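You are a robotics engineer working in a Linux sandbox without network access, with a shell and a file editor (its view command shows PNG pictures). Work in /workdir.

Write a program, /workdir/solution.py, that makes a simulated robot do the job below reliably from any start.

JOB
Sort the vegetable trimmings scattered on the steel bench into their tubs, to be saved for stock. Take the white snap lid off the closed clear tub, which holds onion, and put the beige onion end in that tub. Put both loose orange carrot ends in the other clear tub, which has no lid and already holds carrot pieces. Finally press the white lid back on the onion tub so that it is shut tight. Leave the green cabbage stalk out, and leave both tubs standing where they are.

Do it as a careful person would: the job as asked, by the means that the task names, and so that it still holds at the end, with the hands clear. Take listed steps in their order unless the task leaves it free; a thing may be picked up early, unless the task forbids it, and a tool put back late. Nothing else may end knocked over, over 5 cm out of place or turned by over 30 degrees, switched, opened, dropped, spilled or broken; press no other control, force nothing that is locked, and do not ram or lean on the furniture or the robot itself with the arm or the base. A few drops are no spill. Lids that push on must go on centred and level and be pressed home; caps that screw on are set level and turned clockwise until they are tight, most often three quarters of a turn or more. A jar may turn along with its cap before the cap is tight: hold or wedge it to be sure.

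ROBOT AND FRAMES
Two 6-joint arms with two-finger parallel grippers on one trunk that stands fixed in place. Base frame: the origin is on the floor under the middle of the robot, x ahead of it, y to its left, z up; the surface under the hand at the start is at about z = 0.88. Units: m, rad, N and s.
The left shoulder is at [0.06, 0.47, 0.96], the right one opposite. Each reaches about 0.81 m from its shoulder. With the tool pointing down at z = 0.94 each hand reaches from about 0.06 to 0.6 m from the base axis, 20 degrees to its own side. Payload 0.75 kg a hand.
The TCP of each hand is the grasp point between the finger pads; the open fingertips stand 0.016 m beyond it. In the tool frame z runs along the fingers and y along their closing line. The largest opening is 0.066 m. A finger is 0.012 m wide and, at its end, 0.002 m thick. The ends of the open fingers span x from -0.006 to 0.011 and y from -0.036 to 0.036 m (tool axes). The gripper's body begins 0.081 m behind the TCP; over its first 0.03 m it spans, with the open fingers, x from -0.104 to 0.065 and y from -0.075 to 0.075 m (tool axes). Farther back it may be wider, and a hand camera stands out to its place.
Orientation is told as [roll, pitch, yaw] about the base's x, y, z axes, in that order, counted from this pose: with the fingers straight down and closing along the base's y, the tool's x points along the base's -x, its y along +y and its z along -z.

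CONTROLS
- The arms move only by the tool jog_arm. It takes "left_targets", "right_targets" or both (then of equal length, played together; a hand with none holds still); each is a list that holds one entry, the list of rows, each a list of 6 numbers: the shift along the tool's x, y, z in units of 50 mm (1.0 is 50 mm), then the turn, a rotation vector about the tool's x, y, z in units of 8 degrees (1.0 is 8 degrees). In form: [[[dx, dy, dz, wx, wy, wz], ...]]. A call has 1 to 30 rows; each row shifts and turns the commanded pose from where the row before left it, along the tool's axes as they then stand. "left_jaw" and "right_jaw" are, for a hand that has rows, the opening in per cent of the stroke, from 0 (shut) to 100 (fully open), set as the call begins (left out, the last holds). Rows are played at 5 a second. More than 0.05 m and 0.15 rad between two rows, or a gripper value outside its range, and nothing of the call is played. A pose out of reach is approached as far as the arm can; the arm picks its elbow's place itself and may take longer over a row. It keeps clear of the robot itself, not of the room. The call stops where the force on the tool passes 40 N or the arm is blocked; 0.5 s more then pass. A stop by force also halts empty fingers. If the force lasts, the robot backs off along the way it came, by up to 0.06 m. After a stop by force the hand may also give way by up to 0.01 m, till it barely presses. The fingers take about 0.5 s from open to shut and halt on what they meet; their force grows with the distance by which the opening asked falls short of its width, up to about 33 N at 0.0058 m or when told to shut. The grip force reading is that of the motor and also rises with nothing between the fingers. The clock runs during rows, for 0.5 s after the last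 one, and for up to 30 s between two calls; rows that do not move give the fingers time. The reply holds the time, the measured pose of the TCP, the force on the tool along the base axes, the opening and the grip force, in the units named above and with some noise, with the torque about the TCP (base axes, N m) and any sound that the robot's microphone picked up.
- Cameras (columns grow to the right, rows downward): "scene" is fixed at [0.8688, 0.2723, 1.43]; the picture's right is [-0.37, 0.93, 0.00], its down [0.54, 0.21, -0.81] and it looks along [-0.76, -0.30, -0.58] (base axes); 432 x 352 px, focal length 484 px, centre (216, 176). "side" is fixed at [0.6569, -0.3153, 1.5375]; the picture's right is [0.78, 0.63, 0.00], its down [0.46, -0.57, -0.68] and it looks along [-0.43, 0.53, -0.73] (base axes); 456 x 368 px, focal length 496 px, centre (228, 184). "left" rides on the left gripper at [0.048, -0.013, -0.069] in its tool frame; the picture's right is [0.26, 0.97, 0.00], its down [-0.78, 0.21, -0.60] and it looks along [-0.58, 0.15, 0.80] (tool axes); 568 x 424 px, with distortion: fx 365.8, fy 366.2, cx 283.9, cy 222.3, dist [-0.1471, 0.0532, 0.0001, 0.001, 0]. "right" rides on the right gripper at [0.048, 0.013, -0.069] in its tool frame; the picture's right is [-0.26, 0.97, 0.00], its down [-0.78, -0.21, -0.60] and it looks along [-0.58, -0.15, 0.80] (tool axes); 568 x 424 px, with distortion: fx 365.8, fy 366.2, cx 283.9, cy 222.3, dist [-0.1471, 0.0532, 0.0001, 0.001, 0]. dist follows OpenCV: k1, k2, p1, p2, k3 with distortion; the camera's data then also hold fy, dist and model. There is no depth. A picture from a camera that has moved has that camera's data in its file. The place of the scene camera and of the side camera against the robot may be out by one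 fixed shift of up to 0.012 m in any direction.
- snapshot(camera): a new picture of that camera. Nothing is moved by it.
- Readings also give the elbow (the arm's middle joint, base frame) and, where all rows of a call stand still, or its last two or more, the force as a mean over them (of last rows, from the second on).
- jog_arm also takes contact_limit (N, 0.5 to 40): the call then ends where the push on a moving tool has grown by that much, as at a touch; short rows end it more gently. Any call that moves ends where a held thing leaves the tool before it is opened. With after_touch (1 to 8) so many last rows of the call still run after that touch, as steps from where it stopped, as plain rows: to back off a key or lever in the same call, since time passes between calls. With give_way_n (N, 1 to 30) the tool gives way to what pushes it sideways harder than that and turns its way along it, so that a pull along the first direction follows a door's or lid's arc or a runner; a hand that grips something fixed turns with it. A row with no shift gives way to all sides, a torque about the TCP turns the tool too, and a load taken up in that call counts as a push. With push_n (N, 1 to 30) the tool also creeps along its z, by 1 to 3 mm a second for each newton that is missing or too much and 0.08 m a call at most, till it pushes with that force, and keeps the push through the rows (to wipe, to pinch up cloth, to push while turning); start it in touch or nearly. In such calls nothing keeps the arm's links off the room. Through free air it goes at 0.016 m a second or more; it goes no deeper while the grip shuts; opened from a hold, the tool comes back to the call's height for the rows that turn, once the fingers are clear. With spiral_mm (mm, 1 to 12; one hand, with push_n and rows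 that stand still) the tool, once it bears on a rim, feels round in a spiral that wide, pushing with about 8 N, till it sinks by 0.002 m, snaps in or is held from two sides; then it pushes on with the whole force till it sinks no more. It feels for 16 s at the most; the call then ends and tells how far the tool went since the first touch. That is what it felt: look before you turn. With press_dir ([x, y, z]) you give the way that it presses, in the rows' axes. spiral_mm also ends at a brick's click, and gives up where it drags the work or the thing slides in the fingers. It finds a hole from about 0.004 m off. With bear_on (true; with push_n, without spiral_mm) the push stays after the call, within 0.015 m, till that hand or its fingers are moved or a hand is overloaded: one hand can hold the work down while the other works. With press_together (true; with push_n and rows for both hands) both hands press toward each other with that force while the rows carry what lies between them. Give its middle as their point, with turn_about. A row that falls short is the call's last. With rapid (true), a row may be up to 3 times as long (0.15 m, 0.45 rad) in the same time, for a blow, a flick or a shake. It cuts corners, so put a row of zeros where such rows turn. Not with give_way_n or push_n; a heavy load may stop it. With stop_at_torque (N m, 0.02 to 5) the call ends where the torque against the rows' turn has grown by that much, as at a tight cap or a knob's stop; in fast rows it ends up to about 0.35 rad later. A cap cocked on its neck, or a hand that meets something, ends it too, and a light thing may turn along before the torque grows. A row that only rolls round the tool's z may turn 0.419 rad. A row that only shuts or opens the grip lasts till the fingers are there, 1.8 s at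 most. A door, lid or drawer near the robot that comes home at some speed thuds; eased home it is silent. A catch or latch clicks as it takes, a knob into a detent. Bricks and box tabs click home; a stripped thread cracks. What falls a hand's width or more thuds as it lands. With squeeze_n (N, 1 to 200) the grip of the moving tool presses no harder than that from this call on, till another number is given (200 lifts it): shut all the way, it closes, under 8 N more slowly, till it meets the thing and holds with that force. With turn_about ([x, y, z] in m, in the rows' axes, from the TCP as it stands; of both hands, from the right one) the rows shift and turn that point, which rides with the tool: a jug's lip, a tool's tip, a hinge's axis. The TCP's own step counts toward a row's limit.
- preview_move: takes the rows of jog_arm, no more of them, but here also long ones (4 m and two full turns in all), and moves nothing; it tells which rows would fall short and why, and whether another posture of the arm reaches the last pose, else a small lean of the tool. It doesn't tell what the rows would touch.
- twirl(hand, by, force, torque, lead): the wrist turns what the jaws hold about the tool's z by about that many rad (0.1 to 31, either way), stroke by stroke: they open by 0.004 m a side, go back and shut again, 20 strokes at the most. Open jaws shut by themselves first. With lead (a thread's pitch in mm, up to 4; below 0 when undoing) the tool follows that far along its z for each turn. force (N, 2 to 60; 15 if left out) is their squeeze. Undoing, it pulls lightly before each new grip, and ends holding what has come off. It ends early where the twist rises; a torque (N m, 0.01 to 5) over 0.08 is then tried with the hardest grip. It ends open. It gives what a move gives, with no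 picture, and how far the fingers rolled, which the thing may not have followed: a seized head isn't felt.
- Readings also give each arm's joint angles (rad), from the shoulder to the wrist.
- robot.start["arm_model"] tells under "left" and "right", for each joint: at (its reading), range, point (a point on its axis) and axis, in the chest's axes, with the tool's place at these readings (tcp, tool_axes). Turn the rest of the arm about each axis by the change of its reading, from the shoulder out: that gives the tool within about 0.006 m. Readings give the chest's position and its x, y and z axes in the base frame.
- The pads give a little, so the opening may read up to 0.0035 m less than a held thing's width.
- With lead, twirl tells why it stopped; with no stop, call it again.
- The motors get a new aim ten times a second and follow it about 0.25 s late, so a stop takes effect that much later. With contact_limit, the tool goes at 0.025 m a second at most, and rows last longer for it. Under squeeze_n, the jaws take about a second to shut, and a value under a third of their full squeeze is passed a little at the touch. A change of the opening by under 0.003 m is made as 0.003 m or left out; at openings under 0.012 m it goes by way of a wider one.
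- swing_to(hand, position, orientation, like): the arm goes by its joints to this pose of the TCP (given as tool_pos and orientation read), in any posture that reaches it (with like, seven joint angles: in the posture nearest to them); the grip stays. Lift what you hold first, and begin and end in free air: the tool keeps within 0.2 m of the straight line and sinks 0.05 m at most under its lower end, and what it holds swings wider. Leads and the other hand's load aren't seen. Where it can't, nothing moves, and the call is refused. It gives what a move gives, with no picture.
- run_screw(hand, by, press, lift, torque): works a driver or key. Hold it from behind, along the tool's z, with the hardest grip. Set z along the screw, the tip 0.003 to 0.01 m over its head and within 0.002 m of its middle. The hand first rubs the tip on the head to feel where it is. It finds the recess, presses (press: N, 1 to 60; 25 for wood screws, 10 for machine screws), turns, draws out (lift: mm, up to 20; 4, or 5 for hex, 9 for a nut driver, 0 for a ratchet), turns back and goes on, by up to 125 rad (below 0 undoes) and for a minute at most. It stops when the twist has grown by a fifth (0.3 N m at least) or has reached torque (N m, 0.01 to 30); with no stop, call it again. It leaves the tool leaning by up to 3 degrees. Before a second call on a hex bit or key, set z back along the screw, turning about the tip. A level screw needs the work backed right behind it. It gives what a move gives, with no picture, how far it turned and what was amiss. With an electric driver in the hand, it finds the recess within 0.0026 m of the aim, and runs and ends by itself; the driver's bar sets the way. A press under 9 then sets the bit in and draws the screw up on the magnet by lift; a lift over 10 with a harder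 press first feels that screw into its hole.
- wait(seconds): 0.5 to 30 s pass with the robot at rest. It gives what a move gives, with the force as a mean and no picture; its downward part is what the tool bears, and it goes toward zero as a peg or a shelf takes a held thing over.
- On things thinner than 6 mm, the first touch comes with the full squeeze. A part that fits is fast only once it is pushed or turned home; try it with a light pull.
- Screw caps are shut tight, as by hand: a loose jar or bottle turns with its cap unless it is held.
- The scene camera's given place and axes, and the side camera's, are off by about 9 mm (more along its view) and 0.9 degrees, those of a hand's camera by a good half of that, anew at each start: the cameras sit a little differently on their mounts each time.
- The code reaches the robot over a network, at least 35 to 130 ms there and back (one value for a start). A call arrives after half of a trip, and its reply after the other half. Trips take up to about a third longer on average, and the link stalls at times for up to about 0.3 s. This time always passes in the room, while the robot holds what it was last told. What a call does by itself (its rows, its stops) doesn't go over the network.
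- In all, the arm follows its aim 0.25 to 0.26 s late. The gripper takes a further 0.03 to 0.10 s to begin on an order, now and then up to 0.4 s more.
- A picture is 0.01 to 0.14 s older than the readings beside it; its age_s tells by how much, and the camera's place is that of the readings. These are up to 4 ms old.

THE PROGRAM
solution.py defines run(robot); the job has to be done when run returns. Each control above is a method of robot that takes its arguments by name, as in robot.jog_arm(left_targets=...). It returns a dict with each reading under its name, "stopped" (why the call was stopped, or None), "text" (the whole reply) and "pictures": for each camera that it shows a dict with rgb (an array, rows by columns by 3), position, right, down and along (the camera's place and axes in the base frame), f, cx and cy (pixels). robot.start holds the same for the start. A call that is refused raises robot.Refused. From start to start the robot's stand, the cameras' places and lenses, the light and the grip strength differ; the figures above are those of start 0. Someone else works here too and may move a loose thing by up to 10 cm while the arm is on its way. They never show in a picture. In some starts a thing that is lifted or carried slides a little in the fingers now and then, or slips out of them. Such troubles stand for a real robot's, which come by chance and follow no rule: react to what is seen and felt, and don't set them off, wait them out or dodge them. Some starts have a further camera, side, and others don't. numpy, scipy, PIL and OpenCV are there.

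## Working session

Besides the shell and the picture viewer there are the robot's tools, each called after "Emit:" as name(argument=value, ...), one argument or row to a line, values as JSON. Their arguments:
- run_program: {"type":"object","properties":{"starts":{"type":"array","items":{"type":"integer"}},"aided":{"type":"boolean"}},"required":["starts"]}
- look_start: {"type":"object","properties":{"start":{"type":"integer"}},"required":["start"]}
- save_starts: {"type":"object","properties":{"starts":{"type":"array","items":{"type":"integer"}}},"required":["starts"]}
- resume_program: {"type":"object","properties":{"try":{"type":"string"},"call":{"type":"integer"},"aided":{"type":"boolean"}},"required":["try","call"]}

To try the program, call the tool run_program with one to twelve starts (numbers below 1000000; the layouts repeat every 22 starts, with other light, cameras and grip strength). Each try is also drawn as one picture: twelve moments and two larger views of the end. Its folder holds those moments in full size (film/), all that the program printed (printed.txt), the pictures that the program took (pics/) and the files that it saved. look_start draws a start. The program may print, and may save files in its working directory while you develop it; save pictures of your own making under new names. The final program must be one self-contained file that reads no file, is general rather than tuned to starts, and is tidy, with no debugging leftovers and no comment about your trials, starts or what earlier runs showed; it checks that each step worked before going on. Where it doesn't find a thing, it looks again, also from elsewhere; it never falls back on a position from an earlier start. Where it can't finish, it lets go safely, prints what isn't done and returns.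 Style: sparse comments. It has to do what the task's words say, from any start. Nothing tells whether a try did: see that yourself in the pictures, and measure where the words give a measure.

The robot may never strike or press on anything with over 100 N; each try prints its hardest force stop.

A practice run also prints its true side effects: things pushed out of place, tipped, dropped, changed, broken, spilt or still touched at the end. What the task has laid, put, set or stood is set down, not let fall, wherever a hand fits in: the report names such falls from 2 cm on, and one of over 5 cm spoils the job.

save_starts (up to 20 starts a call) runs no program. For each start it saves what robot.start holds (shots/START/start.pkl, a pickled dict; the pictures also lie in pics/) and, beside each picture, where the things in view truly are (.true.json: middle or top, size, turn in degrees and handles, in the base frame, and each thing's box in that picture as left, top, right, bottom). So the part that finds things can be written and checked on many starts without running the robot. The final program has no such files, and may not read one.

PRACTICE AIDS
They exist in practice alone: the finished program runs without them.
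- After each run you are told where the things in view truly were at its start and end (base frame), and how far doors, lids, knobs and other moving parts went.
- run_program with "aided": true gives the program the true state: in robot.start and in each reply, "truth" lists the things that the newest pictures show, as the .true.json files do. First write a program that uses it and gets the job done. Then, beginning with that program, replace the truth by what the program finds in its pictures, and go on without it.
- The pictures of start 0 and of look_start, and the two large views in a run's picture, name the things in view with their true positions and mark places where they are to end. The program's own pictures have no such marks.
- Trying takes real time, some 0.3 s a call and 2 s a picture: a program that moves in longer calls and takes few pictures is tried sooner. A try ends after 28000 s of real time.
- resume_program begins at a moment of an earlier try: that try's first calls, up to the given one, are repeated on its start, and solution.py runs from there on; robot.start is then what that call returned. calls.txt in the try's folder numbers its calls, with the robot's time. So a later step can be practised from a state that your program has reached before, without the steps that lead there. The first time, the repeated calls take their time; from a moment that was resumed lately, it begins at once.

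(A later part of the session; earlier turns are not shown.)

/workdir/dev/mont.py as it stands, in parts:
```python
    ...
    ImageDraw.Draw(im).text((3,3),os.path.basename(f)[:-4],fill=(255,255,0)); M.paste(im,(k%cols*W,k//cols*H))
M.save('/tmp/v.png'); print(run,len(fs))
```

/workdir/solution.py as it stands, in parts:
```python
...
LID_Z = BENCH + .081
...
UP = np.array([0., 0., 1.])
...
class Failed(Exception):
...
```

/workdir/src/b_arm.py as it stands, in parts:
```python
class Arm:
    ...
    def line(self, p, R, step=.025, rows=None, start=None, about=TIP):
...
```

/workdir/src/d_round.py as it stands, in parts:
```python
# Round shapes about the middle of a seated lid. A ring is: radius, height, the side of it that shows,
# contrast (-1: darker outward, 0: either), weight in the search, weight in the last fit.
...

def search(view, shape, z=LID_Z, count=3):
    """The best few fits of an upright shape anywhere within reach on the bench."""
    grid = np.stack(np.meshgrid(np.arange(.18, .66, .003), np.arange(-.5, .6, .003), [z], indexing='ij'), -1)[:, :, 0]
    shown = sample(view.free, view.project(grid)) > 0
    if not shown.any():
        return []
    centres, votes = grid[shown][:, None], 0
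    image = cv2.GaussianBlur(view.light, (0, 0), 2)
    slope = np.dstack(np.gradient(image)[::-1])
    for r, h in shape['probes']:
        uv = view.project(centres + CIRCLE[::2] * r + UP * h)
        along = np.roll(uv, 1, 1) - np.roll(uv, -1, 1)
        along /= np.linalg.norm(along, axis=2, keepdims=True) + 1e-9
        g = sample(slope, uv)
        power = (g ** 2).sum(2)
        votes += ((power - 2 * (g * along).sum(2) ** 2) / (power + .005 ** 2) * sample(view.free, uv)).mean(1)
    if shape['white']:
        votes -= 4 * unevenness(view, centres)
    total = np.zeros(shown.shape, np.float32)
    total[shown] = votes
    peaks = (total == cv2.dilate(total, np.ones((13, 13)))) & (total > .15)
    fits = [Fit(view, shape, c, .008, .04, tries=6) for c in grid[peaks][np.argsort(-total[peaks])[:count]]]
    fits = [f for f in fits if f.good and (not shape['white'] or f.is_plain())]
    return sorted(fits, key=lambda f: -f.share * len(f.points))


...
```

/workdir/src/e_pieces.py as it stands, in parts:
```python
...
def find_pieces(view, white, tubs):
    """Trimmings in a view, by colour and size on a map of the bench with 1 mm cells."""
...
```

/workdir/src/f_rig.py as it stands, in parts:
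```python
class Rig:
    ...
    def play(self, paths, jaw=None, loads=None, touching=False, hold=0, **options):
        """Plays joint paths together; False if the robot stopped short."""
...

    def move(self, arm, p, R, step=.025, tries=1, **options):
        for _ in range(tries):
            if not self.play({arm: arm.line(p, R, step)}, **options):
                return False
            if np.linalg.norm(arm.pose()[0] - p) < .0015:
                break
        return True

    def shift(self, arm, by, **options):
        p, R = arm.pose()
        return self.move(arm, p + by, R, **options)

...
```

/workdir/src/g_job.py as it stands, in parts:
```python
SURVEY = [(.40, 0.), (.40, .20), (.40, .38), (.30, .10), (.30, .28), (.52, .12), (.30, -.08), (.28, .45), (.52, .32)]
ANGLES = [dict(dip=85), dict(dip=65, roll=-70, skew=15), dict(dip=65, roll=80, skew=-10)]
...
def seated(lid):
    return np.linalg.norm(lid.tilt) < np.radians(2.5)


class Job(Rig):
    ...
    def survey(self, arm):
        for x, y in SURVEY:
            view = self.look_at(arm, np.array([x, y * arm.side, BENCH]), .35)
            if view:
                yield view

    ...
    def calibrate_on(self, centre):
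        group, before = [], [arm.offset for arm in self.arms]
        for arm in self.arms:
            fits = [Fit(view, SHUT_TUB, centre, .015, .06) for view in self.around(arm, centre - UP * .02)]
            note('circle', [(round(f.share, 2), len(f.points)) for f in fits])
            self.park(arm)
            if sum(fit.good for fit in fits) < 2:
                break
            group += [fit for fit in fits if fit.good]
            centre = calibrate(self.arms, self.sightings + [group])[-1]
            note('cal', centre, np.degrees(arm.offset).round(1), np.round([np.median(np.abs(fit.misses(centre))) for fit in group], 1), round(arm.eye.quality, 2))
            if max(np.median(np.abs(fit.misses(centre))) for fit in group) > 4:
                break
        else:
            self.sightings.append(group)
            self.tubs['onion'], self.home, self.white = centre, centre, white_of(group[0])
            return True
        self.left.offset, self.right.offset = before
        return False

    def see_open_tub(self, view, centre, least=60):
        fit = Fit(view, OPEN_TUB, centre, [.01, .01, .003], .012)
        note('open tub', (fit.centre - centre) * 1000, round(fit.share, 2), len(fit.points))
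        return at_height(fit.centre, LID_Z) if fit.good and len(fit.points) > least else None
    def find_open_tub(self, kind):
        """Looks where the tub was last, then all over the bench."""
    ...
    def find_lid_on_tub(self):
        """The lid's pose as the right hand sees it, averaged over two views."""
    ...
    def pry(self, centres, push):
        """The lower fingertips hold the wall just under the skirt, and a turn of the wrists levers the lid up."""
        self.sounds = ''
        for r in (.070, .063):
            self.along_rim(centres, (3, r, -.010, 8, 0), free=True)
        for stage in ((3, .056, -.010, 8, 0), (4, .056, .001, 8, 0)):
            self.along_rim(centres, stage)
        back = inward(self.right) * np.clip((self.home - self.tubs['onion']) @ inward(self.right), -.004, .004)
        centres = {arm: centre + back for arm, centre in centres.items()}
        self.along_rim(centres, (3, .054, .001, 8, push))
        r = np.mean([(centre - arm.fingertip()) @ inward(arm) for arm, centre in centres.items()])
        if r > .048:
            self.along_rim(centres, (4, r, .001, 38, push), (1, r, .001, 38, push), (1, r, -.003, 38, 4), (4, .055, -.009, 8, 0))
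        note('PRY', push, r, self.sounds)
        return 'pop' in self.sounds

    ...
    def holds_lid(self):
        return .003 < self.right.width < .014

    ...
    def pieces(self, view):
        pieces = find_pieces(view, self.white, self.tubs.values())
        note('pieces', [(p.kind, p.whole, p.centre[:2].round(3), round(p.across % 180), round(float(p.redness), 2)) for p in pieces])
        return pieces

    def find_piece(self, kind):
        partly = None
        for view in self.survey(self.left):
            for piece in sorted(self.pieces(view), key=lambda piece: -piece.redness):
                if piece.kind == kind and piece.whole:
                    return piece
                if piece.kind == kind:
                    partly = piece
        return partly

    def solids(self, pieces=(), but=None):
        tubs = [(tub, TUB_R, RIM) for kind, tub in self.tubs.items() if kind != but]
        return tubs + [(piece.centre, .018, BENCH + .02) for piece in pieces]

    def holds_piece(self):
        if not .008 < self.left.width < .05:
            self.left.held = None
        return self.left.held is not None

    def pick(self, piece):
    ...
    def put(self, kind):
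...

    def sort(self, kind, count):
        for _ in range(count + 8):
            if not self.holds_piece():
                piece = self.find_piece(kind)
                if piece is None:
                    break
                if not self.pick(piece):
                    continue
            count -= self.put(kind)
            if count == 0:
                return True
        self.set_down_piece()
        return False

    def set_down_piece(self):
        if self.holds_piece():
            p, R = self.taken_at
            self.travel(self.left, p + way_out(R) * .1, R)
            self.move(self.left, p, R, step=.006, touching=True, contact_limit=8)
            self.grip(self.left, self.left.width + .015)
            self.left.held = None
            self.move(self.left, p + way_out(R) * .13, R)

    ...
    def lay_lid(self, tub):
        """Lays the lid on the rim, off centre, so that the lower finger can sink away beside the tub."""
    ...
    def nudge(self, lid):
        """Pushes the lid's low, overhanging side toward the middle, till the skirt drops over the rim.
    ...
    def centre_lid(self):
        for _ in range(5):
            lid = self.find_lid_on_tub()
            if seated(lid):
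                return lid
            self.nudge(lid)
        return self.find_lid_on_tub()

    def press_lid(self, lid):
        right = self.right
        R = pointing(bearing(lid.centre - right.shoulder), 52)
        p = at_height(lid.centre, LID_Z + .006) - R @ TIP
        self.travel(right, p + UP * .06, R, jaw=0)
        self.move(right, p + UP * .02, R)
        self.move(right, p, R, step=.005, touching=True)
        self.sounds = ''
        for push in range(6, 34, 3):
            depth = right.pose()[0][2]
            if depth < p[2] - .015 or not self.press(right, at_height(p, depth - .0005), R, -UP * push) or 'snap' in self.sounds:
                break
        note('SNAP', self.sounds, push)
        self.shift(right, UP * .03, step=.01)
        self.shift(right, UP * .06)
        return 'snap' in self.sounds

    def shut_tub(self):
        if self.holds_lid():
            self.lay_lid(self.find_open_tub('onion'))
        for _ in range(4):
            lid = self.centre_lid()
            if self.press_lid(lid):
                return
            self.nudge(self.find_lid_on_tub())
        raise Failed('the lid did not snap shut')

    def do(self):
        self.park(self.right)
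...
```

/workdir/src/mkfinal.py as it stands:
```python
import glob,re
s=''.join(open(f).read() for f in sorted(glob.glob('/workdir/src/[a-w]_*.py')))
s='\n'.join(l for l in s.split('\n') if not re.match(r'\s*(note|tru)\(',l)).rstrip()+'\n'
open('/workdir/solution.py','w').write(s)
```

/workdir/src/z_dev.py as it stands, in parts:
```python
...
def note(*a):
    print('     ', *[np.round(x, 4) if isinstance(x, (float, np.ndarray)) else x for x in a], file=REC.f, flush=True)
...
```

```bash
cd /workdir; cat > /tmp/pc.py <<'E'
import glob,re,sys,numpy as np,collections
S=collections.defaultdict(list)
for pat in sys.argv[1:]:
  for d in sorted(glob.glob(f'/workdir/runs/{pat}')):
    k=int(d.split('start')[1])%22%3; tub=np.array([(.45,-.02),(.4,-.02),(.4,.03)][k])
    T=dict(onion=tub+(-.101,.079),c1=tub+(-.098,.173),c2=tub+(.005,.13),cab=tub+(-.079,.38))
    n=0
    for l in open(d+'/trace.txt'):
        if l.startswith('#'): n=l.split()[0]
        if l.strip().startswith('pieces'):
            for m in re.finditer(r"\('(\w+)', np.(\w+)_, array\(\[ *([-\d.]+) *, *([-\d.]+) *\]\), (\d+), ([-\d.]+)\)",l):
                p=np.array([float(m[3]),float(m[4])]); t=min(T,key=lambda t:np.linalg.norm(T[t]-p))
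                if np.linalg.norm(T[t]-p)>.03: print(d[14:],n,m[0]); continue
                S[t,m[1],m[2]].append(float(m[6]))
for k,v in sorted(S.items()): print(k,len(v),min(v),np.median(v),max(v))
E
python3 /tmp/pc.py '041*' '033*' '032*' '031*' | cut -c1-140
```

```text
041_start17 #90 ('onion', np.False_, array([0.521, 0.437]), 88, 0.06)
041_start17 #132 ('onion', np.False_, array([0.524, 0.436]), 89, 0.06)
041_start19 #111 ('onion', np.False_, array([ 0.42 , -0.081]), 46, 0.09)
041_start20 #72 ('onion', np.False_, array([0.519, 0.44 ]), 89, 0.07)
041_start20 #93 ('onion', np.False_, array([0.513, 0.441]), 87, 0.07)
041_start20 #114 ('onion', np.False_, array([0.514, 0.441]), 88, 0.07)
033_start100 #104 ('carrot', np.True_, array([0.444, 0.16 ]), 130, 0.53)
033_start100 #106 ('carrot', np.True_, array([0.446, 0.159]), 132, 0.55)
033_start100 #113 ('carrot', np.True_, array([0.442, 0.161]), 139, 0.53)
033_start100 #115 ('carrot', np.True_, array([0.445, 0.16 ]), 144, 0.55)
033_start102 #101 ('onion', np.False_, array([0.508, 0.439]), 85, 0.06)
033_start102 #120 ('onion', np.False_, array([0.509, 0.438]), 85, 0.06)
033_start105 #85 ('onion', np.False_, array([0.519, 0.438]), 85, 0.07)
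033_start108 #94 ('onion', np.False_, array([0.512, 0.442]), 88, 0.06)
033_start108 #113 ('onion', np.False_, array([0.52, 0.44]), 89, 0.06)
032_start11 #75 ('onion', np.False_, array([0.522, 0.441]), 85, 0.05)
032_start11 #94 ('onion', np.False_, array([0.522, 0.44 ]), 85, 0.05)
032_start11 #113 ('onion', np.False_, array([0.527, 0.438]), 89, 0.05)
032_start11 #119 ('onion', np.False_, array([ 0.435, -0.054]), 139, 0.07)
032_start13 #188 ('onion', np.False_, array([ 0.436, -0.099]), 107, 0.08)
032_start14 #83 ('onion', np.False_, array([0.519, 0.438]), 87, 0.06)
032_start14 #102 ('onion', np.False_, array([0.514, 0.44 ]), 84, 0.06)
032_start14 #121 ('onion', np.False_, array([0.518, 0.438]), 86, 0.06)
032_start17 #83 ('onion', np.False_, array([0.518, 0.435]), 85, 0.06)
032_start17 #108 ('onion', np.False_, array([0.525, 0.434]), 89, 0.06)
032_start17 #133 ('onion', np.False_, array([ 0.425, -0.05 ]), 135, 0.08)
031_start2 #75 ('onion', np.False_, array([0.516, 0.44 ]), 88, 0.05)
031_start2 #94 ('onion', np.False_, array([0.519, 0.439]), 89, 0.04)
031_start2 #96 ('onion', np.False_, array([ 0.382, -0.035]), 5, 0.09)
031_start2 #113 ('onion', np.False_, array([0.519, 0.438]), 89, 0.05)
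('c1', 'carrot', 'False') 59 0.46 0.52 0.57
('c1', 'carrot', 'True') 62 0.47 0.51 0.57
('c2', 'carrot', 'False') 55 0.49 0.53 0.6
('c2', 'carrot', 'True') 94 0.47 0.53 0.57
('cab', 'cabbage', 'False') 25 -0.09 -0.07 -0.02
('cab', 'cabbage', 'True') 10 -0.09 -0.07 -0.07
('onion', 'onion', 'False') 19 0.08 0.1 0.18
('onion', 'onion', 'True') 47 0.08 0.1 0.16
```

```bash
cd /workdir/src; cp g_job.py /tmp/g_job_v41.py; python3 - <<'E'
s=open('g_job.py').read()
def rep(a,b):
    global s
    assert s.count(a)==1,a
    s=s.replace(a,b)
rep("""        pieces = find_pieces(view, self.white, self.tubs.values())
        note('pieces', [(p.kind, p.whole, p.centre[:2].round(3), round(p.across % 180), round(float(p.redness), 2)) for p in pieces])
        return pieces
""","""        note('pieces', [(p.kind, p.whole, p.centre[:2].round(3), round(p.across % 180), round(float(p.redness), 2)) for p in find_pieces(view, self.white, self.tubs.values())])
        return find_pieces(view, self.white, self.tubs.values())
""")
rep("""        return partly

""","""        return partly

    def find_leftover(self, kind):
        pieces = (piece for view in itertools.islice(self.survey(self.left), 3) for piece in self.pieces(view))
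        return next((piece for piece in pieces if piece.kind == kind and piece.whole and piece.redness > .04), None)

""")
rep("""< .25:
                break
""","""< .25:
                break
        else:
            return False
""")
rep(s[s.index("    def sort(self"):s.index("    def set_down_piece")],'''    def sort(self, kind, count):
        """True once `count` pieces are in their tub and the bench shows no more of them."""
        for _ in range(count + 9):
            if not self.holds_piece():
                piece = self.find_piece(kind) if count > 0 else self.find_leftover(kind)
                if piece is None:
                    return count <= 0
                if not self.pick(piece):
                    continue
            count -= self.put(kind)
        self.set_down_piece()
        return False

''')
rep("""        self.sounds = ''
        for push in range(6, 34, 3):""","""        for push in range(6, 34, 3):""")
rep("""        self.shift(right, UP * .06)
        return 'snap' in self.sounds
""","""        self.shift(right, UP * .06)
""")
rep(s[s.index("    def shut_tub"):s.index("        raise Failed('the lid did not snap shut')")],'''    def shut_tub(self):
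        self.sounds = ''
        if self.holds_lid():
            self.lay_lid(self.find_open_tub('onion'))
        for _ in range(4):
            self.press_lid(self.centre_lid())
            lid = self.find_lid_on_tub()
            if 'snap' in self.sounds and seated(lid):
                return
            self.nudge(lid)
''')
rep("SURVEY = [","\n# The job\n\nSURVEY = [")
open('g_job.py','w').write(s)
s=open('f_rig.py').read()
rep(s[s.index("    def move(self"):s.index("    def shift")],'''    def move(self, arm, p, R, step=.025, **options):
        return self.play({arm: arm.line(p, R, step)}, **options)

''')
open('f_rig.py','w').write(s)
for f,h in (('b_arm.py','# Arms'),('c_cam.py','# Cameras'),('e_pieces.py','# Trimmings, and hand poses to take and release them')):
    s=open(f).read(); open(f,'w').write(h+'\n\n'+s)
s=open('d_round.py').read()
rep("# Round shapes about","# Tubs and lid\n\n# Round shapes about")
rep("def search(view, shape, z=LID_Z, count=3):","def search(view, shape):"); rep("[z], indexing","[LID_Z], indexing"); rep("np.argsort(-total[peaks])[:count]","np.argsort(-total[peaks])[:3]")
open('d_round.py','w').write(s)
E
grep -n "tries" g_job.py f_rig.py; python3 mkfinal.py; cd ..; python3 -c "exec(open('solution.py').read())"; grep -n "#" solution.py; grep -c "note\|tru(" solution.py; cp solution.py /tmp/final_a.py
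```

```text
72:# Arms
208:# Cameras
315:# Tubs and lid
317:# Round shapes about the middle of a seated lid. A ring is: radius, height, the side of it that shows,
318:# contrast (-1: darker outward, 0: either), weight in the search, weight in the last fit.
479:# Trimmings, and hand poses to take and release them
677:# The job
702:    # Finding the tubs and the lid
783:    # Taking the lid off
897:    # Sorting
1016:    # Putting the lid back
0
```

Emit:
run_program(
  starts=[200,201,202,203,204,205,206,207,208,209],
)

```text
start 200: the program ran to its end; ended at 344 s after 198 calls; force stops 0; side effects: none; picture: runs/042_start200/film.png
truly, at the start (base frame, m): food tub middle [0.4, 0.03, 0.921], turned 90.0 degrees; onion end middle [0.299, 0.109, 0.89], turned 90.0 degrees; carrot end middle [0.302, 0.203, 0.889], turned 91.0 degrees; food tub middle [0.4, 0.29, 0.921], turned 90.0 degrees; carrot end middle [0.405, 0.16, 0.888], turned 91.0 degrees; food tub lid middle [0.4, 0.03, 0.961], turned 90.0 degrees; old carrot piece middle [0.387, 0.288, 0.892], turned 101.0 degrees; old carrot piece middle [0.419, 0.296, 0.893], turned 101.0 degrees; peeled onion half middle [0.374, 0.03, 0.895], turned 90.0 degrees; cabbage stalk middle [0.321, 0.41, 0.89], turned 90.0 degrees; table spoon middle [0.573, 0.3, 0.885], turned -179.0 degrees; fork middle [0.577, 0.255, 0.885], turned 178.0 degrees; table spoon middle [0.571, 0.39, 0.885], turned -177.0 degrees; ramekin middle [0.36, -0.11, 0.9], turned 90.0 degrees; fork middle [0.587, 0.345, 0.885], turned -177.0 degrees; water glass middle [0.675, 0.172, 0.938], turned 90.0 degrees
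truly, at the end (base frame, m): food tub middle [0.395, 0.027, 0.921], turned 89.0 degrees; onion end middle [0.397, 0.019, 0.91], turned 62.0 degrees; carrot end middle [0.406, 0.276, 0.907], turned 78.0 degrees; food tub middle [0.4, 0.292, 0.921], turned 89.0 degrees; carrot end middle [0.401, 0.316, 0.895], turned 125.0 degrees; cabbage stalk middle [0.321, 0.41, 0.89], turned 90.0 degrees; old carrot piece middle [0.384, 0.288, 0.892], turned 104.0 degrees; old carrot piece middle [0.425, 0.293, 0.893], turned 89.0 degrees; table spoon middle [0.571, 0.39, 0.885], turned -177.0 degrees; sponge middle [0.54, 0.49, 0.896]; table spoon middle [0.573, 0.3, 0.885], turned -179.0 degrees; fork middle [0.587, 0.345, 0.885], turned -177.0 degrees; ramekin middle [0.36, -0.11, 0.9], turned 90.0 degrees; fork middle [0.577, 0.255, 0.885], turned 178.0 degrees; food tub lid middle [0.395, 0.027, 0.961], turned 90.0 degrees; peeled onion half middle [0.41, 0.047, 0.895], turned 91.0 degrees

start 201: the program ran to its end; ended at 398 s after 213 calls; force stops 0; side effects: none; picture: runs/042_start201/film.png
truly, at the start (base frame, m): food tub middle [0.45, -0.02, 0.921], turned 90.0 degrees; onion end middle [0.349, 0.059, 0.89], turned 90.0 degrees; carrot end middle [0.352, 0.153, 0.889], turned 91.0 degrees; food tub middle [0.45, 0.24, 0.921], turned 90.0 degrees; carrot end middle [0.455, 0.11, 0.888], turned 91.0 degrees; food tub lid middle [0.45, -0.02, 0.961], turned 90.0 degrees; old carrot piece middle [0.437, 0.238, 0.892], turned 101.0 degrees; ramekin middle [0.41, -0.16, 0.9], turned 90.0 degrees; peeled onion half middle [0.424, -0.02, 0.895], turned 90.0 degrees; old carrot piece middle [0.469, 0.246, 0.893], turned 101.0 degrees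; cabbage stalk middle [0.371, 0.36, 0.89], turned 90.0 degrees; peeled onion half middle [0.463, 0.002, 0.895], turned 90.0 degrees; table spoon middle [0.623, 0.25, 0.885], turned -179.0 degrees; fork middle [0.627, 0.205, 0.885], turned 178.0 degrees; table spoon middle [0.621, 0.34, 0.885], turned -177.0 degrees; fork middle [0.637, 0.295, 0.885], turned -177.0 degrees
truly, at the end (base frame, m): food tub middle [0.443, -0.029, 0.921], turned 89.0 degrees; onion end middle [0.446, -0.037, 0.911], turned 137.0 degrees; carrot end middle [0.459, 0.223, 0.903], turned 79.0 degrees; food tub middle [0.451, 0.243, 0.921], turned 90.0 degrees; carrot end middle [0.451, 0.267, 0.894], turned 132.0 degrees; cabbage stalk middle [0.371, 0.36, 0.89], turned 90.0 degrees; old carrot piece middle [0.434, 0.239, 0.892], turned 110.0 degrees; old carrot piece middle [0.479, 0.244, 0.894], turned 87.0 degrees; ramekin middle [0.41, -0.16, 0.9], turned 90.0 degrees; sponge middle [0.59, 0.44, 0.896]; table spoon middle [0.621, 0.34, 0.885], turned -177.0 degrees; table spoon middle [0.623, 0.25, 0.885], turned -179.0 degrees; fork middle [0.637, 0.295, 0.885], turned -177.0 degrees; food tub lid middle [0.443, -0.029, 0.961], turned 87.0 degrees; fork middle [0.627, 0.205, 0.885], turned 178.0 degrees

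start 202: the program ran to its end; ended at 343 s after 192 calls; force stops 0; side effects: none; picture: runs/042_start202/film.png
truly, at the start (base frame, m): food tub middle [0.4, -0.02, 0.921], turned 90.0 degrees; onion end middle [0.299, 0.059, 0.89], turned 90.0 degrees; carrot end middle [0.302, 0.153, 0.889], turned 91.0 degrees; food tub middle [0.4, 0.24, 0.921], turned 90.0 degrees; carrot end middle [0.405, 0.11, 0.888], turned 91.0 degrees; food tub lid middle [0.4, -0.02, 0.961], turned 90.0 degrees; old carrot piece middle [0.387, 0.238, 0.892], turned 101.0 degrees; ramekin middle [0.36, -0.16, 0.9], turned 90.0 degrees; peeled onion half middle [0.374, -0.02, 0.895], turned 90.0 degrees; old carrot piece middle [0.419, 0.246, 0.893], turned 101.0 degrees; peeled onion half middle [0.413, 0.002, 0.895], turned 90.0 degrees; cabbage stalk middle [0.321, 0.36, 0.89], turned 90.0 degrees; table spoon middle [0.573, 0.25, 0.885], turned -179.0 degrees; fork middle [0.577, 0.205, 0.885], turned 178.0 degrees; table spoon middle [0.571, 0.34, 0.885], turned -177.0 degrees; fork middle [0.587, 0.295, 0.885], turned -177.0 degrees
truly, at the end (base frame, m): food tub middle [0.4, -0.027, 0.921], turned 89.0 degrees; onion end middle [0.402, -0.035, 0.911], turned 135.0 degrees; carrot end middle [0.408, 0.237, 0.917], turned 98.0 degrees; food tub middle [0.4, 0.241, 0.921], turned 90.0 degrees; carrot end middle [0.397, 0.262, 0.896], turned 111.0 degrees; cabbage stalk middle [0.321, 0.36, 0.89], turned 90.0 degrees; old carrot piece middle [0.383, 0.237, 0.892], turned 109.0 degrees; old carrot piece middle [0.417, 0.245, 0.894], turned 84.0 degrees; ramekin middle [0.36, -0.16, 0.9], turned 90.0 degrees; table spoon middle [0.571, 0.34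, 0.885], turned -177.0 degrees; table spoon middle [0.573, 0.25, 0.885], turned -179.0 degrees; fork middle [0.587, 0.295, 0.885], turned -177.0 degrees; fork middle [0.577, 0.205, 0.885], turned 178.0 degrees; dinner plate middle [0.6, -0.26, 0.892], turned 90.0 degrees; food tub lid middle [0.4, -0.027, 0.961], turned 92.0 degrees; peeled onion half middle [0.41, -0.051, 0.895], turned 92.0 degrees

start 203: the program ran to its end; ended at 345 s after 197 calls; force stops 0; side effects: none; picture: runs/042_start203/film.png
truly, at the start (base frame, m): food tub middle [0.4, 0.03, 0.921], turned 90.0 degrees; onion end middle [0.299, 0.109, 0.89], turned 90.0 degrees; carrot end middle [0.302, 0.203, 0.889], turned 91.0 degrees; food tub middle [0.4, 0.29, 0.921], turned 90.0 degrees; carrot end middle [0.405, 0.16, 0.888], turned 91.0 degrees; food tub lid middle [0.4, 0.03, 0.961], turned 90.0 degrees; old carrot piece middle [0.387, 0.288, 0.892], turned 101.0 degrees; old carrot piece middle [0.419, 0.296, 0.893], turned 101.0 degrees; peeled onion half middle [0.374, 0.03, 0.895], turned 90.0 degrees; cabbage stalk middle [0.321, 0.41, 0.89], turned 90.0 degrees; peeled onion half middle [0.413, 0.007, 0.895], turned 90.0 degrees; table spoon middle [0.573, 0.3, 0.885], turned -179.0 degrees; fork middle [0.577, 0.255, 0.885], turned 178.0 degrees; ramekin middle [0.36, -0.11, 0.9], turned 90.0 degrees; fork middle [0.587, 0.345, 0.885], turned -177.0 degrees; table spoon middle [0.571, 0.39, 0.885], turned -177.0 degrees
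truly, at the end (base frame, m): food tub middle [0.397, 0.025, 0.921], turned 89.0 degrees; onion end middle [0.399, 0.019, 0.91], turned 147.0 degrees; carrot end middle [0.405, 0.293, 0.917], turned 85.0 degrees; food tub middle [0.398, 0.295, 0.921], turned 89.0 degrees; carrot end middle [0.396, 0.317, 0.895], turned 119.0 degrees; cabbage stalk middle [0.321, 0.41, 0.89], turned 90.0 degrees; old carrot piece middle [0.38, 0.291, 0.892], turned 109.0 degrees; old carrot piece middle [0.419, 0.294, 0.893], turned 88.0 degrees; sponge middle [0.54, 0.49, 0.896]; table spoon middle [0.571, 0.39, 0.885], turned -177.0 degrees; table spoon middle [0.573, 0.3, 0.885], turned -179.0 degrees; ramekin middle [0.36, -0.11, 0.9], turned 90.0 degrees; fork middle [0.587, 0.345, 0.885], turned -177.0 degrees; fork middle [0.577, 0.255, 0.885], turned 178.0 degrees; food tub lid middle [0.397, 0.025, 0.961], turned 87.0 degrees; dinner plate middle [0.6, -0.21, 0.892], turned 90.0 degrees

start 204: the program ran to its end; ended at 355 s after 186 calls; force stops 0; side effects: none; picture: runs/042_start204/film.png
truly, at the start (base frame, m): food tub middle [0.45, -0.02, 0.921], turned 90.0 degrees; onion end middle [0.349, 0.059, 0.89], turned 90.0 degrees; carrot end middle [0.352, 0.153, 0.889], turned 91.0 degrees; food tub middle [0.45, 0.24, 0.921], turned 90.0 degrees; carrot end middle [0.455, 0.11, 0.888], turned 91.0 degrees; food tub lid middle [0.45, -0.02, 0.961], turned 90.0 degrees; ramekin middle [0.41, -0.16, 0.9], turned 90.0 degrees; peeled onion half middle [0.424, -0.02, 0.895], turned 90.0 degrees; old carrot piece middle [0.437, 0.238, 0.892], turned 101.0 degrees; peeled onion half middle [0.463, 0.002, 0.895], turned 90.0 degrees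; old carrot piece middle [0.469, 0.246, 0.893], turned 101.0 degrees; cabbage stalk middle [0.371, 0.36, 0.89], turned 90.0 degrees; table spoon middle [0.623, 0.25, 0.885], turned -179.0 degrees; fork middle [0.627, 0.205, 0.885], turned 178.0 degrees
truly, at the end (base frame, m): food tub middle [0.455, -0.024, 0.921], turned 88.0 degrees; onion end middle [0.458, -0.032, 0.911], turned 128.0 degrees; carrot end middle [0.455, 0.263, 0.901], turned 91.0 degrees; food tub middle [0.45, 0.24, 0.921], turned 90.0 degrees; carrot end middle [0.455, 0.222, 0.898], turned 111.0 degrees; cabbage stalk middle [0.371, 0.36, 0.89], turned 90.0 degrees; old carrot piece middle [0.431, 0.238, 0.892], turned 95.0 degrees; old carrot piece middle [0.471, 0.247, 0.893], turned 103.0 degrees; ramekin middle [0.41, -0.16, 0.9], turned 90.0 degrees; sponge middle [0.59, 0.44, 0.896]; table spoon middle [0.621, 0.34, 0.885], turned -177.0 degrees; table spoon middle [0.623, 0.25, 0.885], turned -179.0 degrees; fork middle [0.637, 0.295, 0.885], turned -177.0 degrees; fork middle [0.627, 0.205, 0.885], turned 178.0 degrees; food tub lid middle [0.455, -0.024, 0.961], turned 84.0 degrees; wiping cloth middle [0.601, 0.6, 0.883], its own corners [[0.658, 0.56, 0.881], [0.659, 0.565, 0.883], [0.658, 0.567, 0.884], [0.656, 0.562, 0.887]], 27% lying open

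start 205: the program ran to its end; ended at 429 s after 237 calls; force stops 0; side effects: none; picture: runs/042_start205/film.png
truly, at the start (base frame, m): food tub middle [0.4, -0.02, 0.921], turned 90.0 degrees; onion end middle [0.299, 0.059, 0.89], turned 90.0 degrees; carrot end middle [0.302, 0.153, 0.889], turned 91.0 degrees; food tub middle [0.4, 0.24, 0.921], turned 90.0 degrees; carrot end middle [0.405, 0.11, 0.888], turned 91.0 degrees; food tub lid middle [0.4, -0.02, 0.961], turned 90.0 degrees; peeled onion half middle [0.374, -0.02, 0.895], turned 90.0 degrees; ramekin middle [0.36, -0.16, 0.9], turned 90.0 degrees; old carrot piece middle [0.387, 0.238, 0.892], turned 101.0 degrees; old carrot piece middle [0.419, 0.246, 0.893], turned 101.0 degrees; cabbage stalk middle [0.321, 0.36, 0.89], turned 90.0 degrees; table spoon middle [0.573, 0.25, 0.885], turned -179.0 degrees; fork middle [0.577, 0.205, 0.885], turned 178.0 degrees; table spoon middle [0.571, 0.34, 0.885], turned -177.0 degrees; fork middle [0.587, 0.295, 0.885], turned -177.0 degrees
truly, at the end (base frame, m): food tub middle [0.401, -0.024, 0.921], turned 89.0 degrees; onion end middle [0.423, -0.03, 0.91], turned 133.0 degrees; carrot end middle [0.417, 0.241, 0.919], turned 158.0 degrees; food tub middle [0.4, 0.241, 0.921], turned 90.0 degrees; carrot end middle [0.399, 0.264, 0.897], turned 117.0 degrees; cabbage stalk middle [0.321, 0.36, 0.89], turned 90.0 degrees; old carrot piece middle [0.386, 0.238, 0.892], turned 103.0 degrees; old carrot piece middle [0.417, 0.247, 0.893], turned 91.0 degrees; ramekin middle [0.36, -0.16, 0.9], turned 90.0 degrees; sponge middle [0.54, 0.44, 0.896]; table spoon middle [0.571, 0.34, 0.885], turned -177.0 degrees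; table spoon middle [0.573, 0.25, 0.885], turned -179.0 degrees; fork middle [0.587, 0.295, 0.885], turned -177.0 degrees; fork middle [0.577, 0.205, 0.885], turned 178.0 degrees; dinner plate middle [0.6, -0.26, 0.892], turned 90.0 degrees; food tub lid middle [0.401, -0.024, 0.961], turned 89.0 degrees

start 206: the program ran to its end; ended at 406 s after 236 calls; force stops 0; side effects: none; picture: runs/042_start206/film.png
truly, at the start (base frame, m): food tub middle [0.4, 0.03, 0.921], turned 90.0 degrees; onion end middle [0.299, 0.109, 0.89], turned 90.0 degrees; carrot end middle [0.302, 0.203, 0.889], turned 91.0 degrees; food tub middle [0.4, 0.29, 0.921], turned 90.0 degrees; carrot end middle [0.405, 0.16, 0.888], turned 91.0 degrees; old carrot piece middle [0.387, 0.288, 0.892], turned 101.0 degrees; food tub lid middle [0.4, 0.03, 0.961], turned 90.0 degrees; old carrot piece middle [0.419, 0.296, 0.893], turned 101.0 degrees; cabbage stalk middle [0.321, 0.41, 0.89], turned 90.0 degrees; peeled onion half middle [0.374, 0.03, 0.895], turned 90.0 degrees; peeled onion half middle [0.413, 0.052, 0.895], turned 90.0 degrees; peeled onion half middle [0.413, 0.007, 0.895], turned 90.0 degrees; table spoon middle [0.573, 0.3, 0.885], turned -179.0 degrees; fork middle [0.577, 0.255, 0.885], turned 178.0 degrees; table spoon middle [0.571, 0.39, 0.885], turned -177.0 degrees; fork middle [0.587, 0.345, 0.885], turned -177.0 degrees
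truly, at the end (base frame, m): food tub middle [0.397, 0.026, 0.921], turned 88.0 degrees; onion end middle [0.397, 0.02, 0.909], turned 82.0 degrees; carrot end middle [0.405, 0.275, 0.907], turned 83.0 degrees; food tub middle [0.4, 0.291, 0.921], turned 90.0 degrees; carrot end middle [0.4, 0.315, 0.894], turned 123.0 degrees; cabbage stalk middle [0.321, 0.41, 0.89], turned 90.0 degrees; old carrot piece middle [0.383, 0.286, 0.892], turned 105.0 degrees; old carrot piece middle [0.425, 0.291, 0.893], turned 87.0 degrees; sponge middle [0.54, 0.49, 0.896]; table spoon middle [0.571, 0.39, 0.885], turned -177.0 degrees; table spoon middle [0.573, 0.3, 0.885], turned -179.0 degrees; fork middle [0.587, 0.345, 0.885], turned -177.0 degrees; ramekin middle [0.36, -0.11, 0.9], turned 90.0 degrees; fork middle [0.577, 0.255, 0.885], turned 178.0 degrees; food tub lid middle [0.397, 0.026, 0.961], turned 96.0 degrees; dinner plate middle [0.6, -0.21, 0.892], turned 90.0 degrees

start 207: the program ran to its end; ended at 342 s after 196 calls; force stops 0; side effects: none; picture: runs/042_start207/film.png
truly, at the start (base frame, m): food tub middle [0.45, -0.02, 0.921], turned 90.0 degrees; onion end middle [0.349, 0.059, 0.89], turned 90.0 degrees; carrot end middle [0.352, 0.153, 0.889], turned 91.0 degrees; food tub middle [0.45, 0.24, 0.921], turned 90.0 degrees; carrot end middle [0.455, 0.11, 0.888], turned 91.0 degrees; food tub lid middle [0.45, -0.02, 0.961], turned 90.0 degrees; old carrot piece middle [0.437, 0.238, 0.892], turned 101.0 degrees; ramekin middle [0.41, -0.16, 0.9], turned 90.0 degrees; peeled onion half middle [0.424, -0.02, 0.895], turned 90.0 degrees; old carrot piece middle [0.469, 0.246, 0.893], turned 101.0 degrees; peeled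 onion half middle [0.463, -0.043, 0.895], turned 90.0 degrees; cabbage stalk middle [0.371, 0.36, 0.89], turned 90.0 degrees; peeled onion half middle [0.463, 0.002, 0.895], turned 90.0 degrees; table spoon middle [0.623, 0.25, 0.885], turned -179.0 degrees; fork middle [0.627, 0.205, 0.885], turned 178.0 degrees; table spoon middle [0.621, 0.34, 0.885], turned -177.0 degrees
truly, at the end (base frame, m): food tub middle [0.445, -0.023, 0.921], turned 88.0 degrees; onion end middle [0.445, -0.027, 0.91], turned 139.0 degrees; carrot end middle [0.455, 0.244, 0.918], turned 82.0 degrees; food tub middle [0.449, 0.242, 0.921], turned 90.0 degrees; carrot end middle [0.446, 0.265, 0.895], turned 117.0 degrees; cabbage stalk middle [0.371, 0.36, 0.89], turned 90.0 degrees; old carrot piece middle [0.432, 0.238, 0.892], turned 112.0 degrees; old carrot piece middle [0.469, 0.245, 0.894], turned 86.0 degrees; ramekin middle [0.41, -0.16, 0.9], turned 90.0 degrees; sponge middle [0.59, 0.44, 0.896]; table spoon middle [0.621, 0.34, 0.885], turned -177.0 degrees; table spoon middle [0.623, 0.25, 0.885], turned -179.0 degrees; fork middle [0.637, 0.295, 0.885], turned -177.0 degrees; food tub lid middle [0.445, -0.023, 0.961], turned 88.0 degrees; fork middle [0.627, 0.205, 0.885], turned 178.0 degrees

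start 208: the program ran to its end; ended at 335 s after 194 calls; force stops 0; side effects: none; picture: runs/042_start208/film.png
truly, at the start (base frame, m): food tub middle [0.4, -0.02, 0.921], turned 90.0 degrees; onion end middle [0.299, 0.059, 0.89], turned 90.0 degrees; carrot end middle [0.302, 0.153, 0.889], turned 91.0 degrees; food tub middle [0.4, 0.24, 0.921], turned 90.0 degrees; carrot end middle [0.405, 0.11, 0.888], turned 91.0 degrees; old carrot piece middle [0.387, 0.238, 0.892], turned 101.0 degrees; old carrot piece middle [0.419, 0.246, 0.893], turned 101.0 degrees; food tub lid middle [0.4, -0.02, 0.961], turned 90.0 degrees; cabbage stalk middle [0.321, 0.36, 0.89], turned 90.0 degrees; peeled onion half middle [0.413, 0.002, 0.895], turned 90.0 degrees; peeled onion half middle [0.374, -0.02, 0.895], turned 90.0 degrees; peeled onion half middle [0.413, -0.043, 0.895], turned 90.0 degrees; table spoon middle [0.573, 0.25, 0.885], turned -179.0 degrees; fork middle [0.577, 0.205, 0.885], turned 178.0 degrees; table spoon middle [0.571, 0.34, 0.885], turned -177.0 degrees; fork middle [0.587, 0.295, 0.885], turned -177.0 degrees
truly, at the end (base frame, m): food tub middle [0.394, -0.026, 0.921], turned 87.0 degrees; onion end middle [0.394, -0.034, 0.91], turned 115.0 degrees; carrot end middle [0.411, 0.239, 0.918], turned 80.0 degrees; food tub middle [0.401, 0.241, 0.921], turned 90.0 degrees; carrot end middle [0.399, 0.265, 0.897], turned 122.0 degrees; cabbage stalk middle [0.321, 0.36, 0.89], turned 90.0 degrees; old carrot piece middle [0.387, 0.238, 0.892], turned 104.0 degrees; old carrot piece middle [0.418, 0.248, 0.893], turned 92.0 degrees; ramekin middle [0.36, -0.16, 0.9], turned 90.0 degrees; sponge middle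 [0.54, 0.44, 0.896]; table spoon middle [0.571, 0.34, 0.885], turned -177.0 degrees; table spoon middle [0.573, 0.25, 0.885], turned -179.0 degrees; fork middle [0.587, 0.295, 0.885], turned -177.0 degrees; fork middle [0.577, 0.205, 0.885], turned 178.0 degrees; food tub lid middle [0.394, -0.026, 0.961], turned 86.0 degrees; dinner plate middle [0.6, -0.26, 0.892], turned 90.0 degrees

start 209: the program ran to its end; ended at 340 s after 199 calls; force stops 0; side effects: none; picture: runs/042_start209/film.png
truly, at the start (base frame, m): food tub middle [0.4, 0.03, 0.921], turned 90.0 degrees; onion end middle [0.299, 0.109, 0.89], turned 90.0 degrees; carrot end middle [0.302, 0.203, 0.889], turned 91.0 degrees; food tub middle [0.4, 0.29, 0.921], turned 90.0 degrees; carrot end middle [0.405, 0.16, 0.888], turned 91.0 degrees; food tub lid middle [0.4, 0.03, 0.961], turned 90.0 degrees; old carrot piece middle [0.387, 0.288, 0.892], turned 101.0 degrees; old carrot piece middle [0.419, 0.296, 0.893], turned 101.0 degrees; peeled onion half middle [0.374, 0.03, 0.895], turned 90.0 degrees; peeled onion half middle [0.413, 0.052, 0.895], turned 90.0 degrees; cabbage stalk middle [0.321, 0.41, 0.89], turned 90.0 degrees; peeled onion half middle [0.413, 0.007, 0.895], turned 90.0 degrees; table spoon middle [0.573, 0.3, 0.885], turned -179.0 degrees; fork middle [0.577, 0.255, 0.885], turned 178.0 degrees; ramekin middle [0.36, -0.11, 0.9], turned 90.0 degrees; table spoon middle [0.571, 0.39, 0.885], turned -177.0 degrees
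truly, at the end (base frame, m): food tub middle [0.398, 0.025, 0.921], turned 89.0 degrees; onion end middle [0.398, 0.014, 0.911], turned 104.0 degrees; carrot end middle [0.433, 0.297, 0.909], turned 100.0 degrees; food tub middle [0.4, 0.29, 0.921], turned 90.0 degrees; carrot end middle [0.399, 0.296, 0.907], turned 126.0 degrees; cabbage stalk middle [0.321, 0.41, 0.89], turned 90.0 degrees; old carrot piece middle [0.384, 0.288, 0.892], turned 103.0 degrees; old carrot piece middle [0.423, 0.297, 0.893], turned 94.0 degrees; sponge middle [0.54, 0.49, 0.896]; table spoon middle [0.571, 0.39, 0.885], turned -177.0 degrees; table spoon middle [0.573, 0.3, 0.885], turned -179.0 degrees; ramekin middle [0.36, -0.11, 0.9], turned 90.0 degrees; fork middle [0.587, 0.345, 0.885], turned -177.0 degrees; fork middle [0.577, 0.255, 0.885], turned 178.0 degrees; food tub lid middle [0.398, 0.025, 0.961], turned 88.0 degrees; dinner plate middle [0.6, -0.21, 0.892], turned 90.0 degrees
```

```bash
cd /workdir; for d in runs/042*; do echo $d "[$(cat $d/printed.txt)]" $(ls $d/pics | wc -l); done; ls runs/042_start205 runs/042_start205/film; for s in 200 201 205 206; do echo $s; ls runs/042_start$s/pics | grep png | sed 's/.png//; s/_right/R/; s/_left/L/' | tr '\n' ' '; echo; done; head -5 runs/042_start205/calls.txt
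```

```text
runs/042_start200 [] 118
runs/042_start201 [] 118
runs/042_start202 [] 112
runs/042_start203 [] 120
runs/042_start204 [] 110
runs/042_start205 [] 154
runs/042_start206 [] 128
runs/042_start207 [] 116
runs/042_start208 [] 112
runs/042_start209 [] 116
runs/042_start205:
calls.txt
film
film.png
pics
printed.txt
solution.py

runs/042_start205/film:
00_0s.png
01_27s.png
02_51s.png
03_74s.png
04_95s.png
05_122s.png
06_148s.png
07_193s.png
08_241s.png
09_304s.png
10_363s.png
11_429s.png
200
000L 000R 000_scene 000_side 003L 006L 008L 011L 015R 017R 020R 024L 026L 029L 032R 035R 037R 041L 044L 046L 050R 051L 061R 062L 072R 073L 095L 097L 100L 102L 111L 119L 121L 123L 126L 128L 130L 132L 141L 149L 151L 153L 155L 158L 160L 168L 176L 178L 180L 182L 185L 187L 189L 199R 201R 217R 219R 228R 231R 
201
000L 000R 000_scene 000_side 004L 007L 009L 012L 016R 018R 021R 025L 027L 030L 034R 036R 039R 043L 045L 048L 051R 052L 063R 064L 074R 075L 096L 098L 101L 110L 112L 115L 122L 124L 126L 128L 131L 133L 141L 149L 152L 154L 156L 164L 172L 174L 176L 179L 181L 183L 185L 195R 197R 213R 215R 232R 234R 247R 249R 
205
000L 000R 000_scene 000_side 004L 006L 009L 012L 016R 018R 021R 025L 027L 030L 033R 036R 039R 043L 045L 048L 051R 052L 063R 064L 074R 075L 096L 098L 101L 103L 112L 114L 117L 125L 127L 129L 131L 134L 136L 144L 152L 155L 157L 159L 161L 163L 172L 174L 176L 178L 181L 183L 185L 187L 190L 192L 194L 196L 199L 201L 203L 205L 207L 210L 217L 219L 221L 224L 226L 228L 230L 240R 242R 257R 260R 272R 274R 
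206
000L 000R 000_scene 000_side 003L 006L 008L 011L 015R 017R 020R 024L 026L 029L 032R 035R 037R 041L 044L 046L 050R 051L 061R 062L 072R 073L 094L 096L 099L 101L 110L 118L 120L 122L 124L 127L 129L 131L 140L 148L 150L 152L 154L 157L 159L 161L 169L 177L 179L 181L 184L 186L 188L 190L 200R 202R 218R 220R 237R 239R 254R 256R 269R 271R 
1 3.9 s jog_arm
2 6.1 s jog_arm
3 6.2 s snapshot
4 11.0 s jog_arm
5 11.0 s snapshot
```

```bash
cd /workdir; python3 - <<'E'
import cv2,glob,numpy as np
ims=[]
for d in sorted(glob.glob('runs/042*')):
    f=sorted(glob.glob(d+'/film/*.png'))[-1]; im=cv2.imread(f); h,w=im.shape[:2]
    im=cv2.resize(im[int(h*.35):],(400,212),interpolation=cv2.INTER_AREA); cv2.putText(im,d[-3:],(4,16),0,.6,(0,0,255),2); ims.append(im)
ims+= [ims[0]*0]*2
cv2.imwrite('/tmp/v.png',np.vstack([np.hstack(ims[i:i+3]) for i in range(0,12,3)]))
E
```

```text
(no output)
```

View /tmp/v.png

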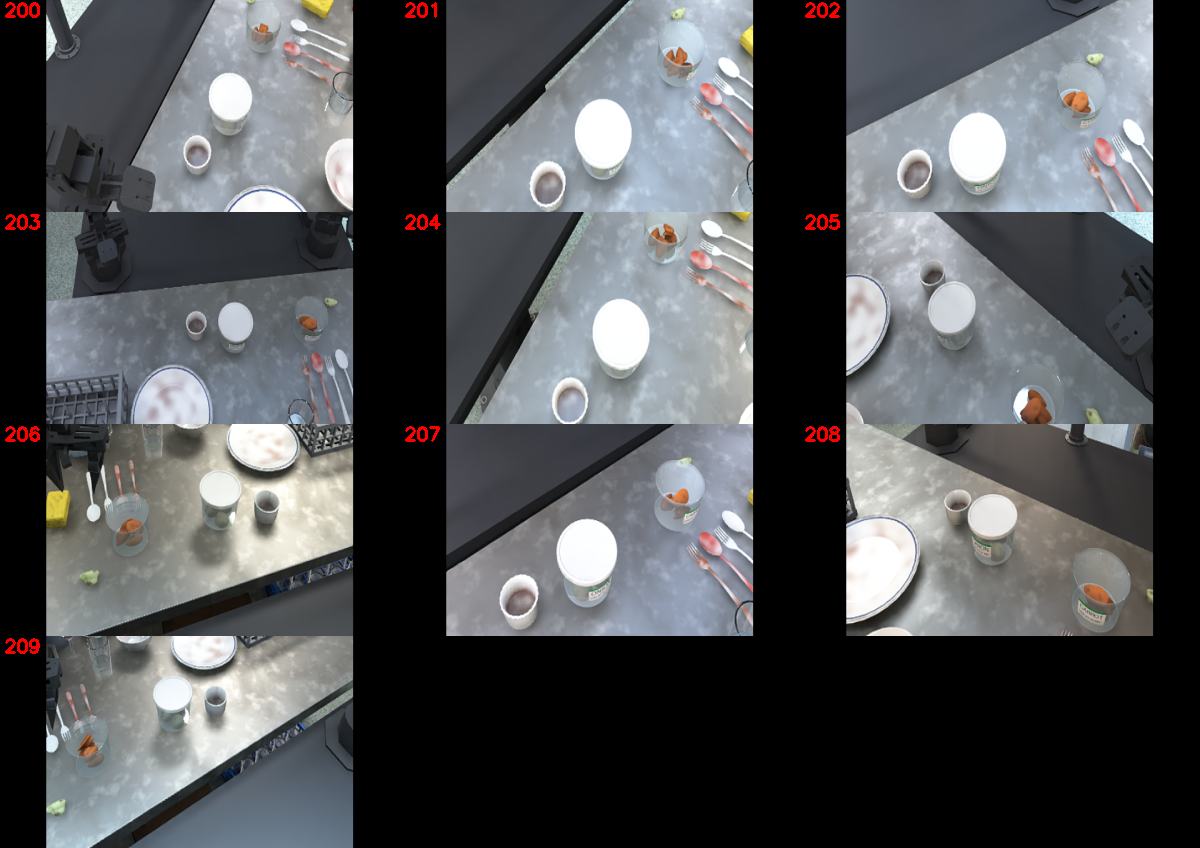

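```bash
cd /workdir; python3 - <<'E'
import cv2,glob,numpy as np
ims=[]
for n in (157,159,161,163,172,174,176,178,181,183,185,187,190,192,194,196,199,201,203,205,207,210,217,219):
    im=cv2.imread(f'runs/042_start205/pics/{n:03d}_left.png'); im=cv2.resize(im,(284,212),interpolation=cv2.INTER_AREA); cv2.putText(im,str(n),(4,16),0,.6,(0,0,255),2); ims.append(im)
cv2.imwrite('/tmp/v.png',np.vstack([np.hstack(ims[i:i+6]) for i in range(0,24,6)]))
E
```

```text
(no output)
```

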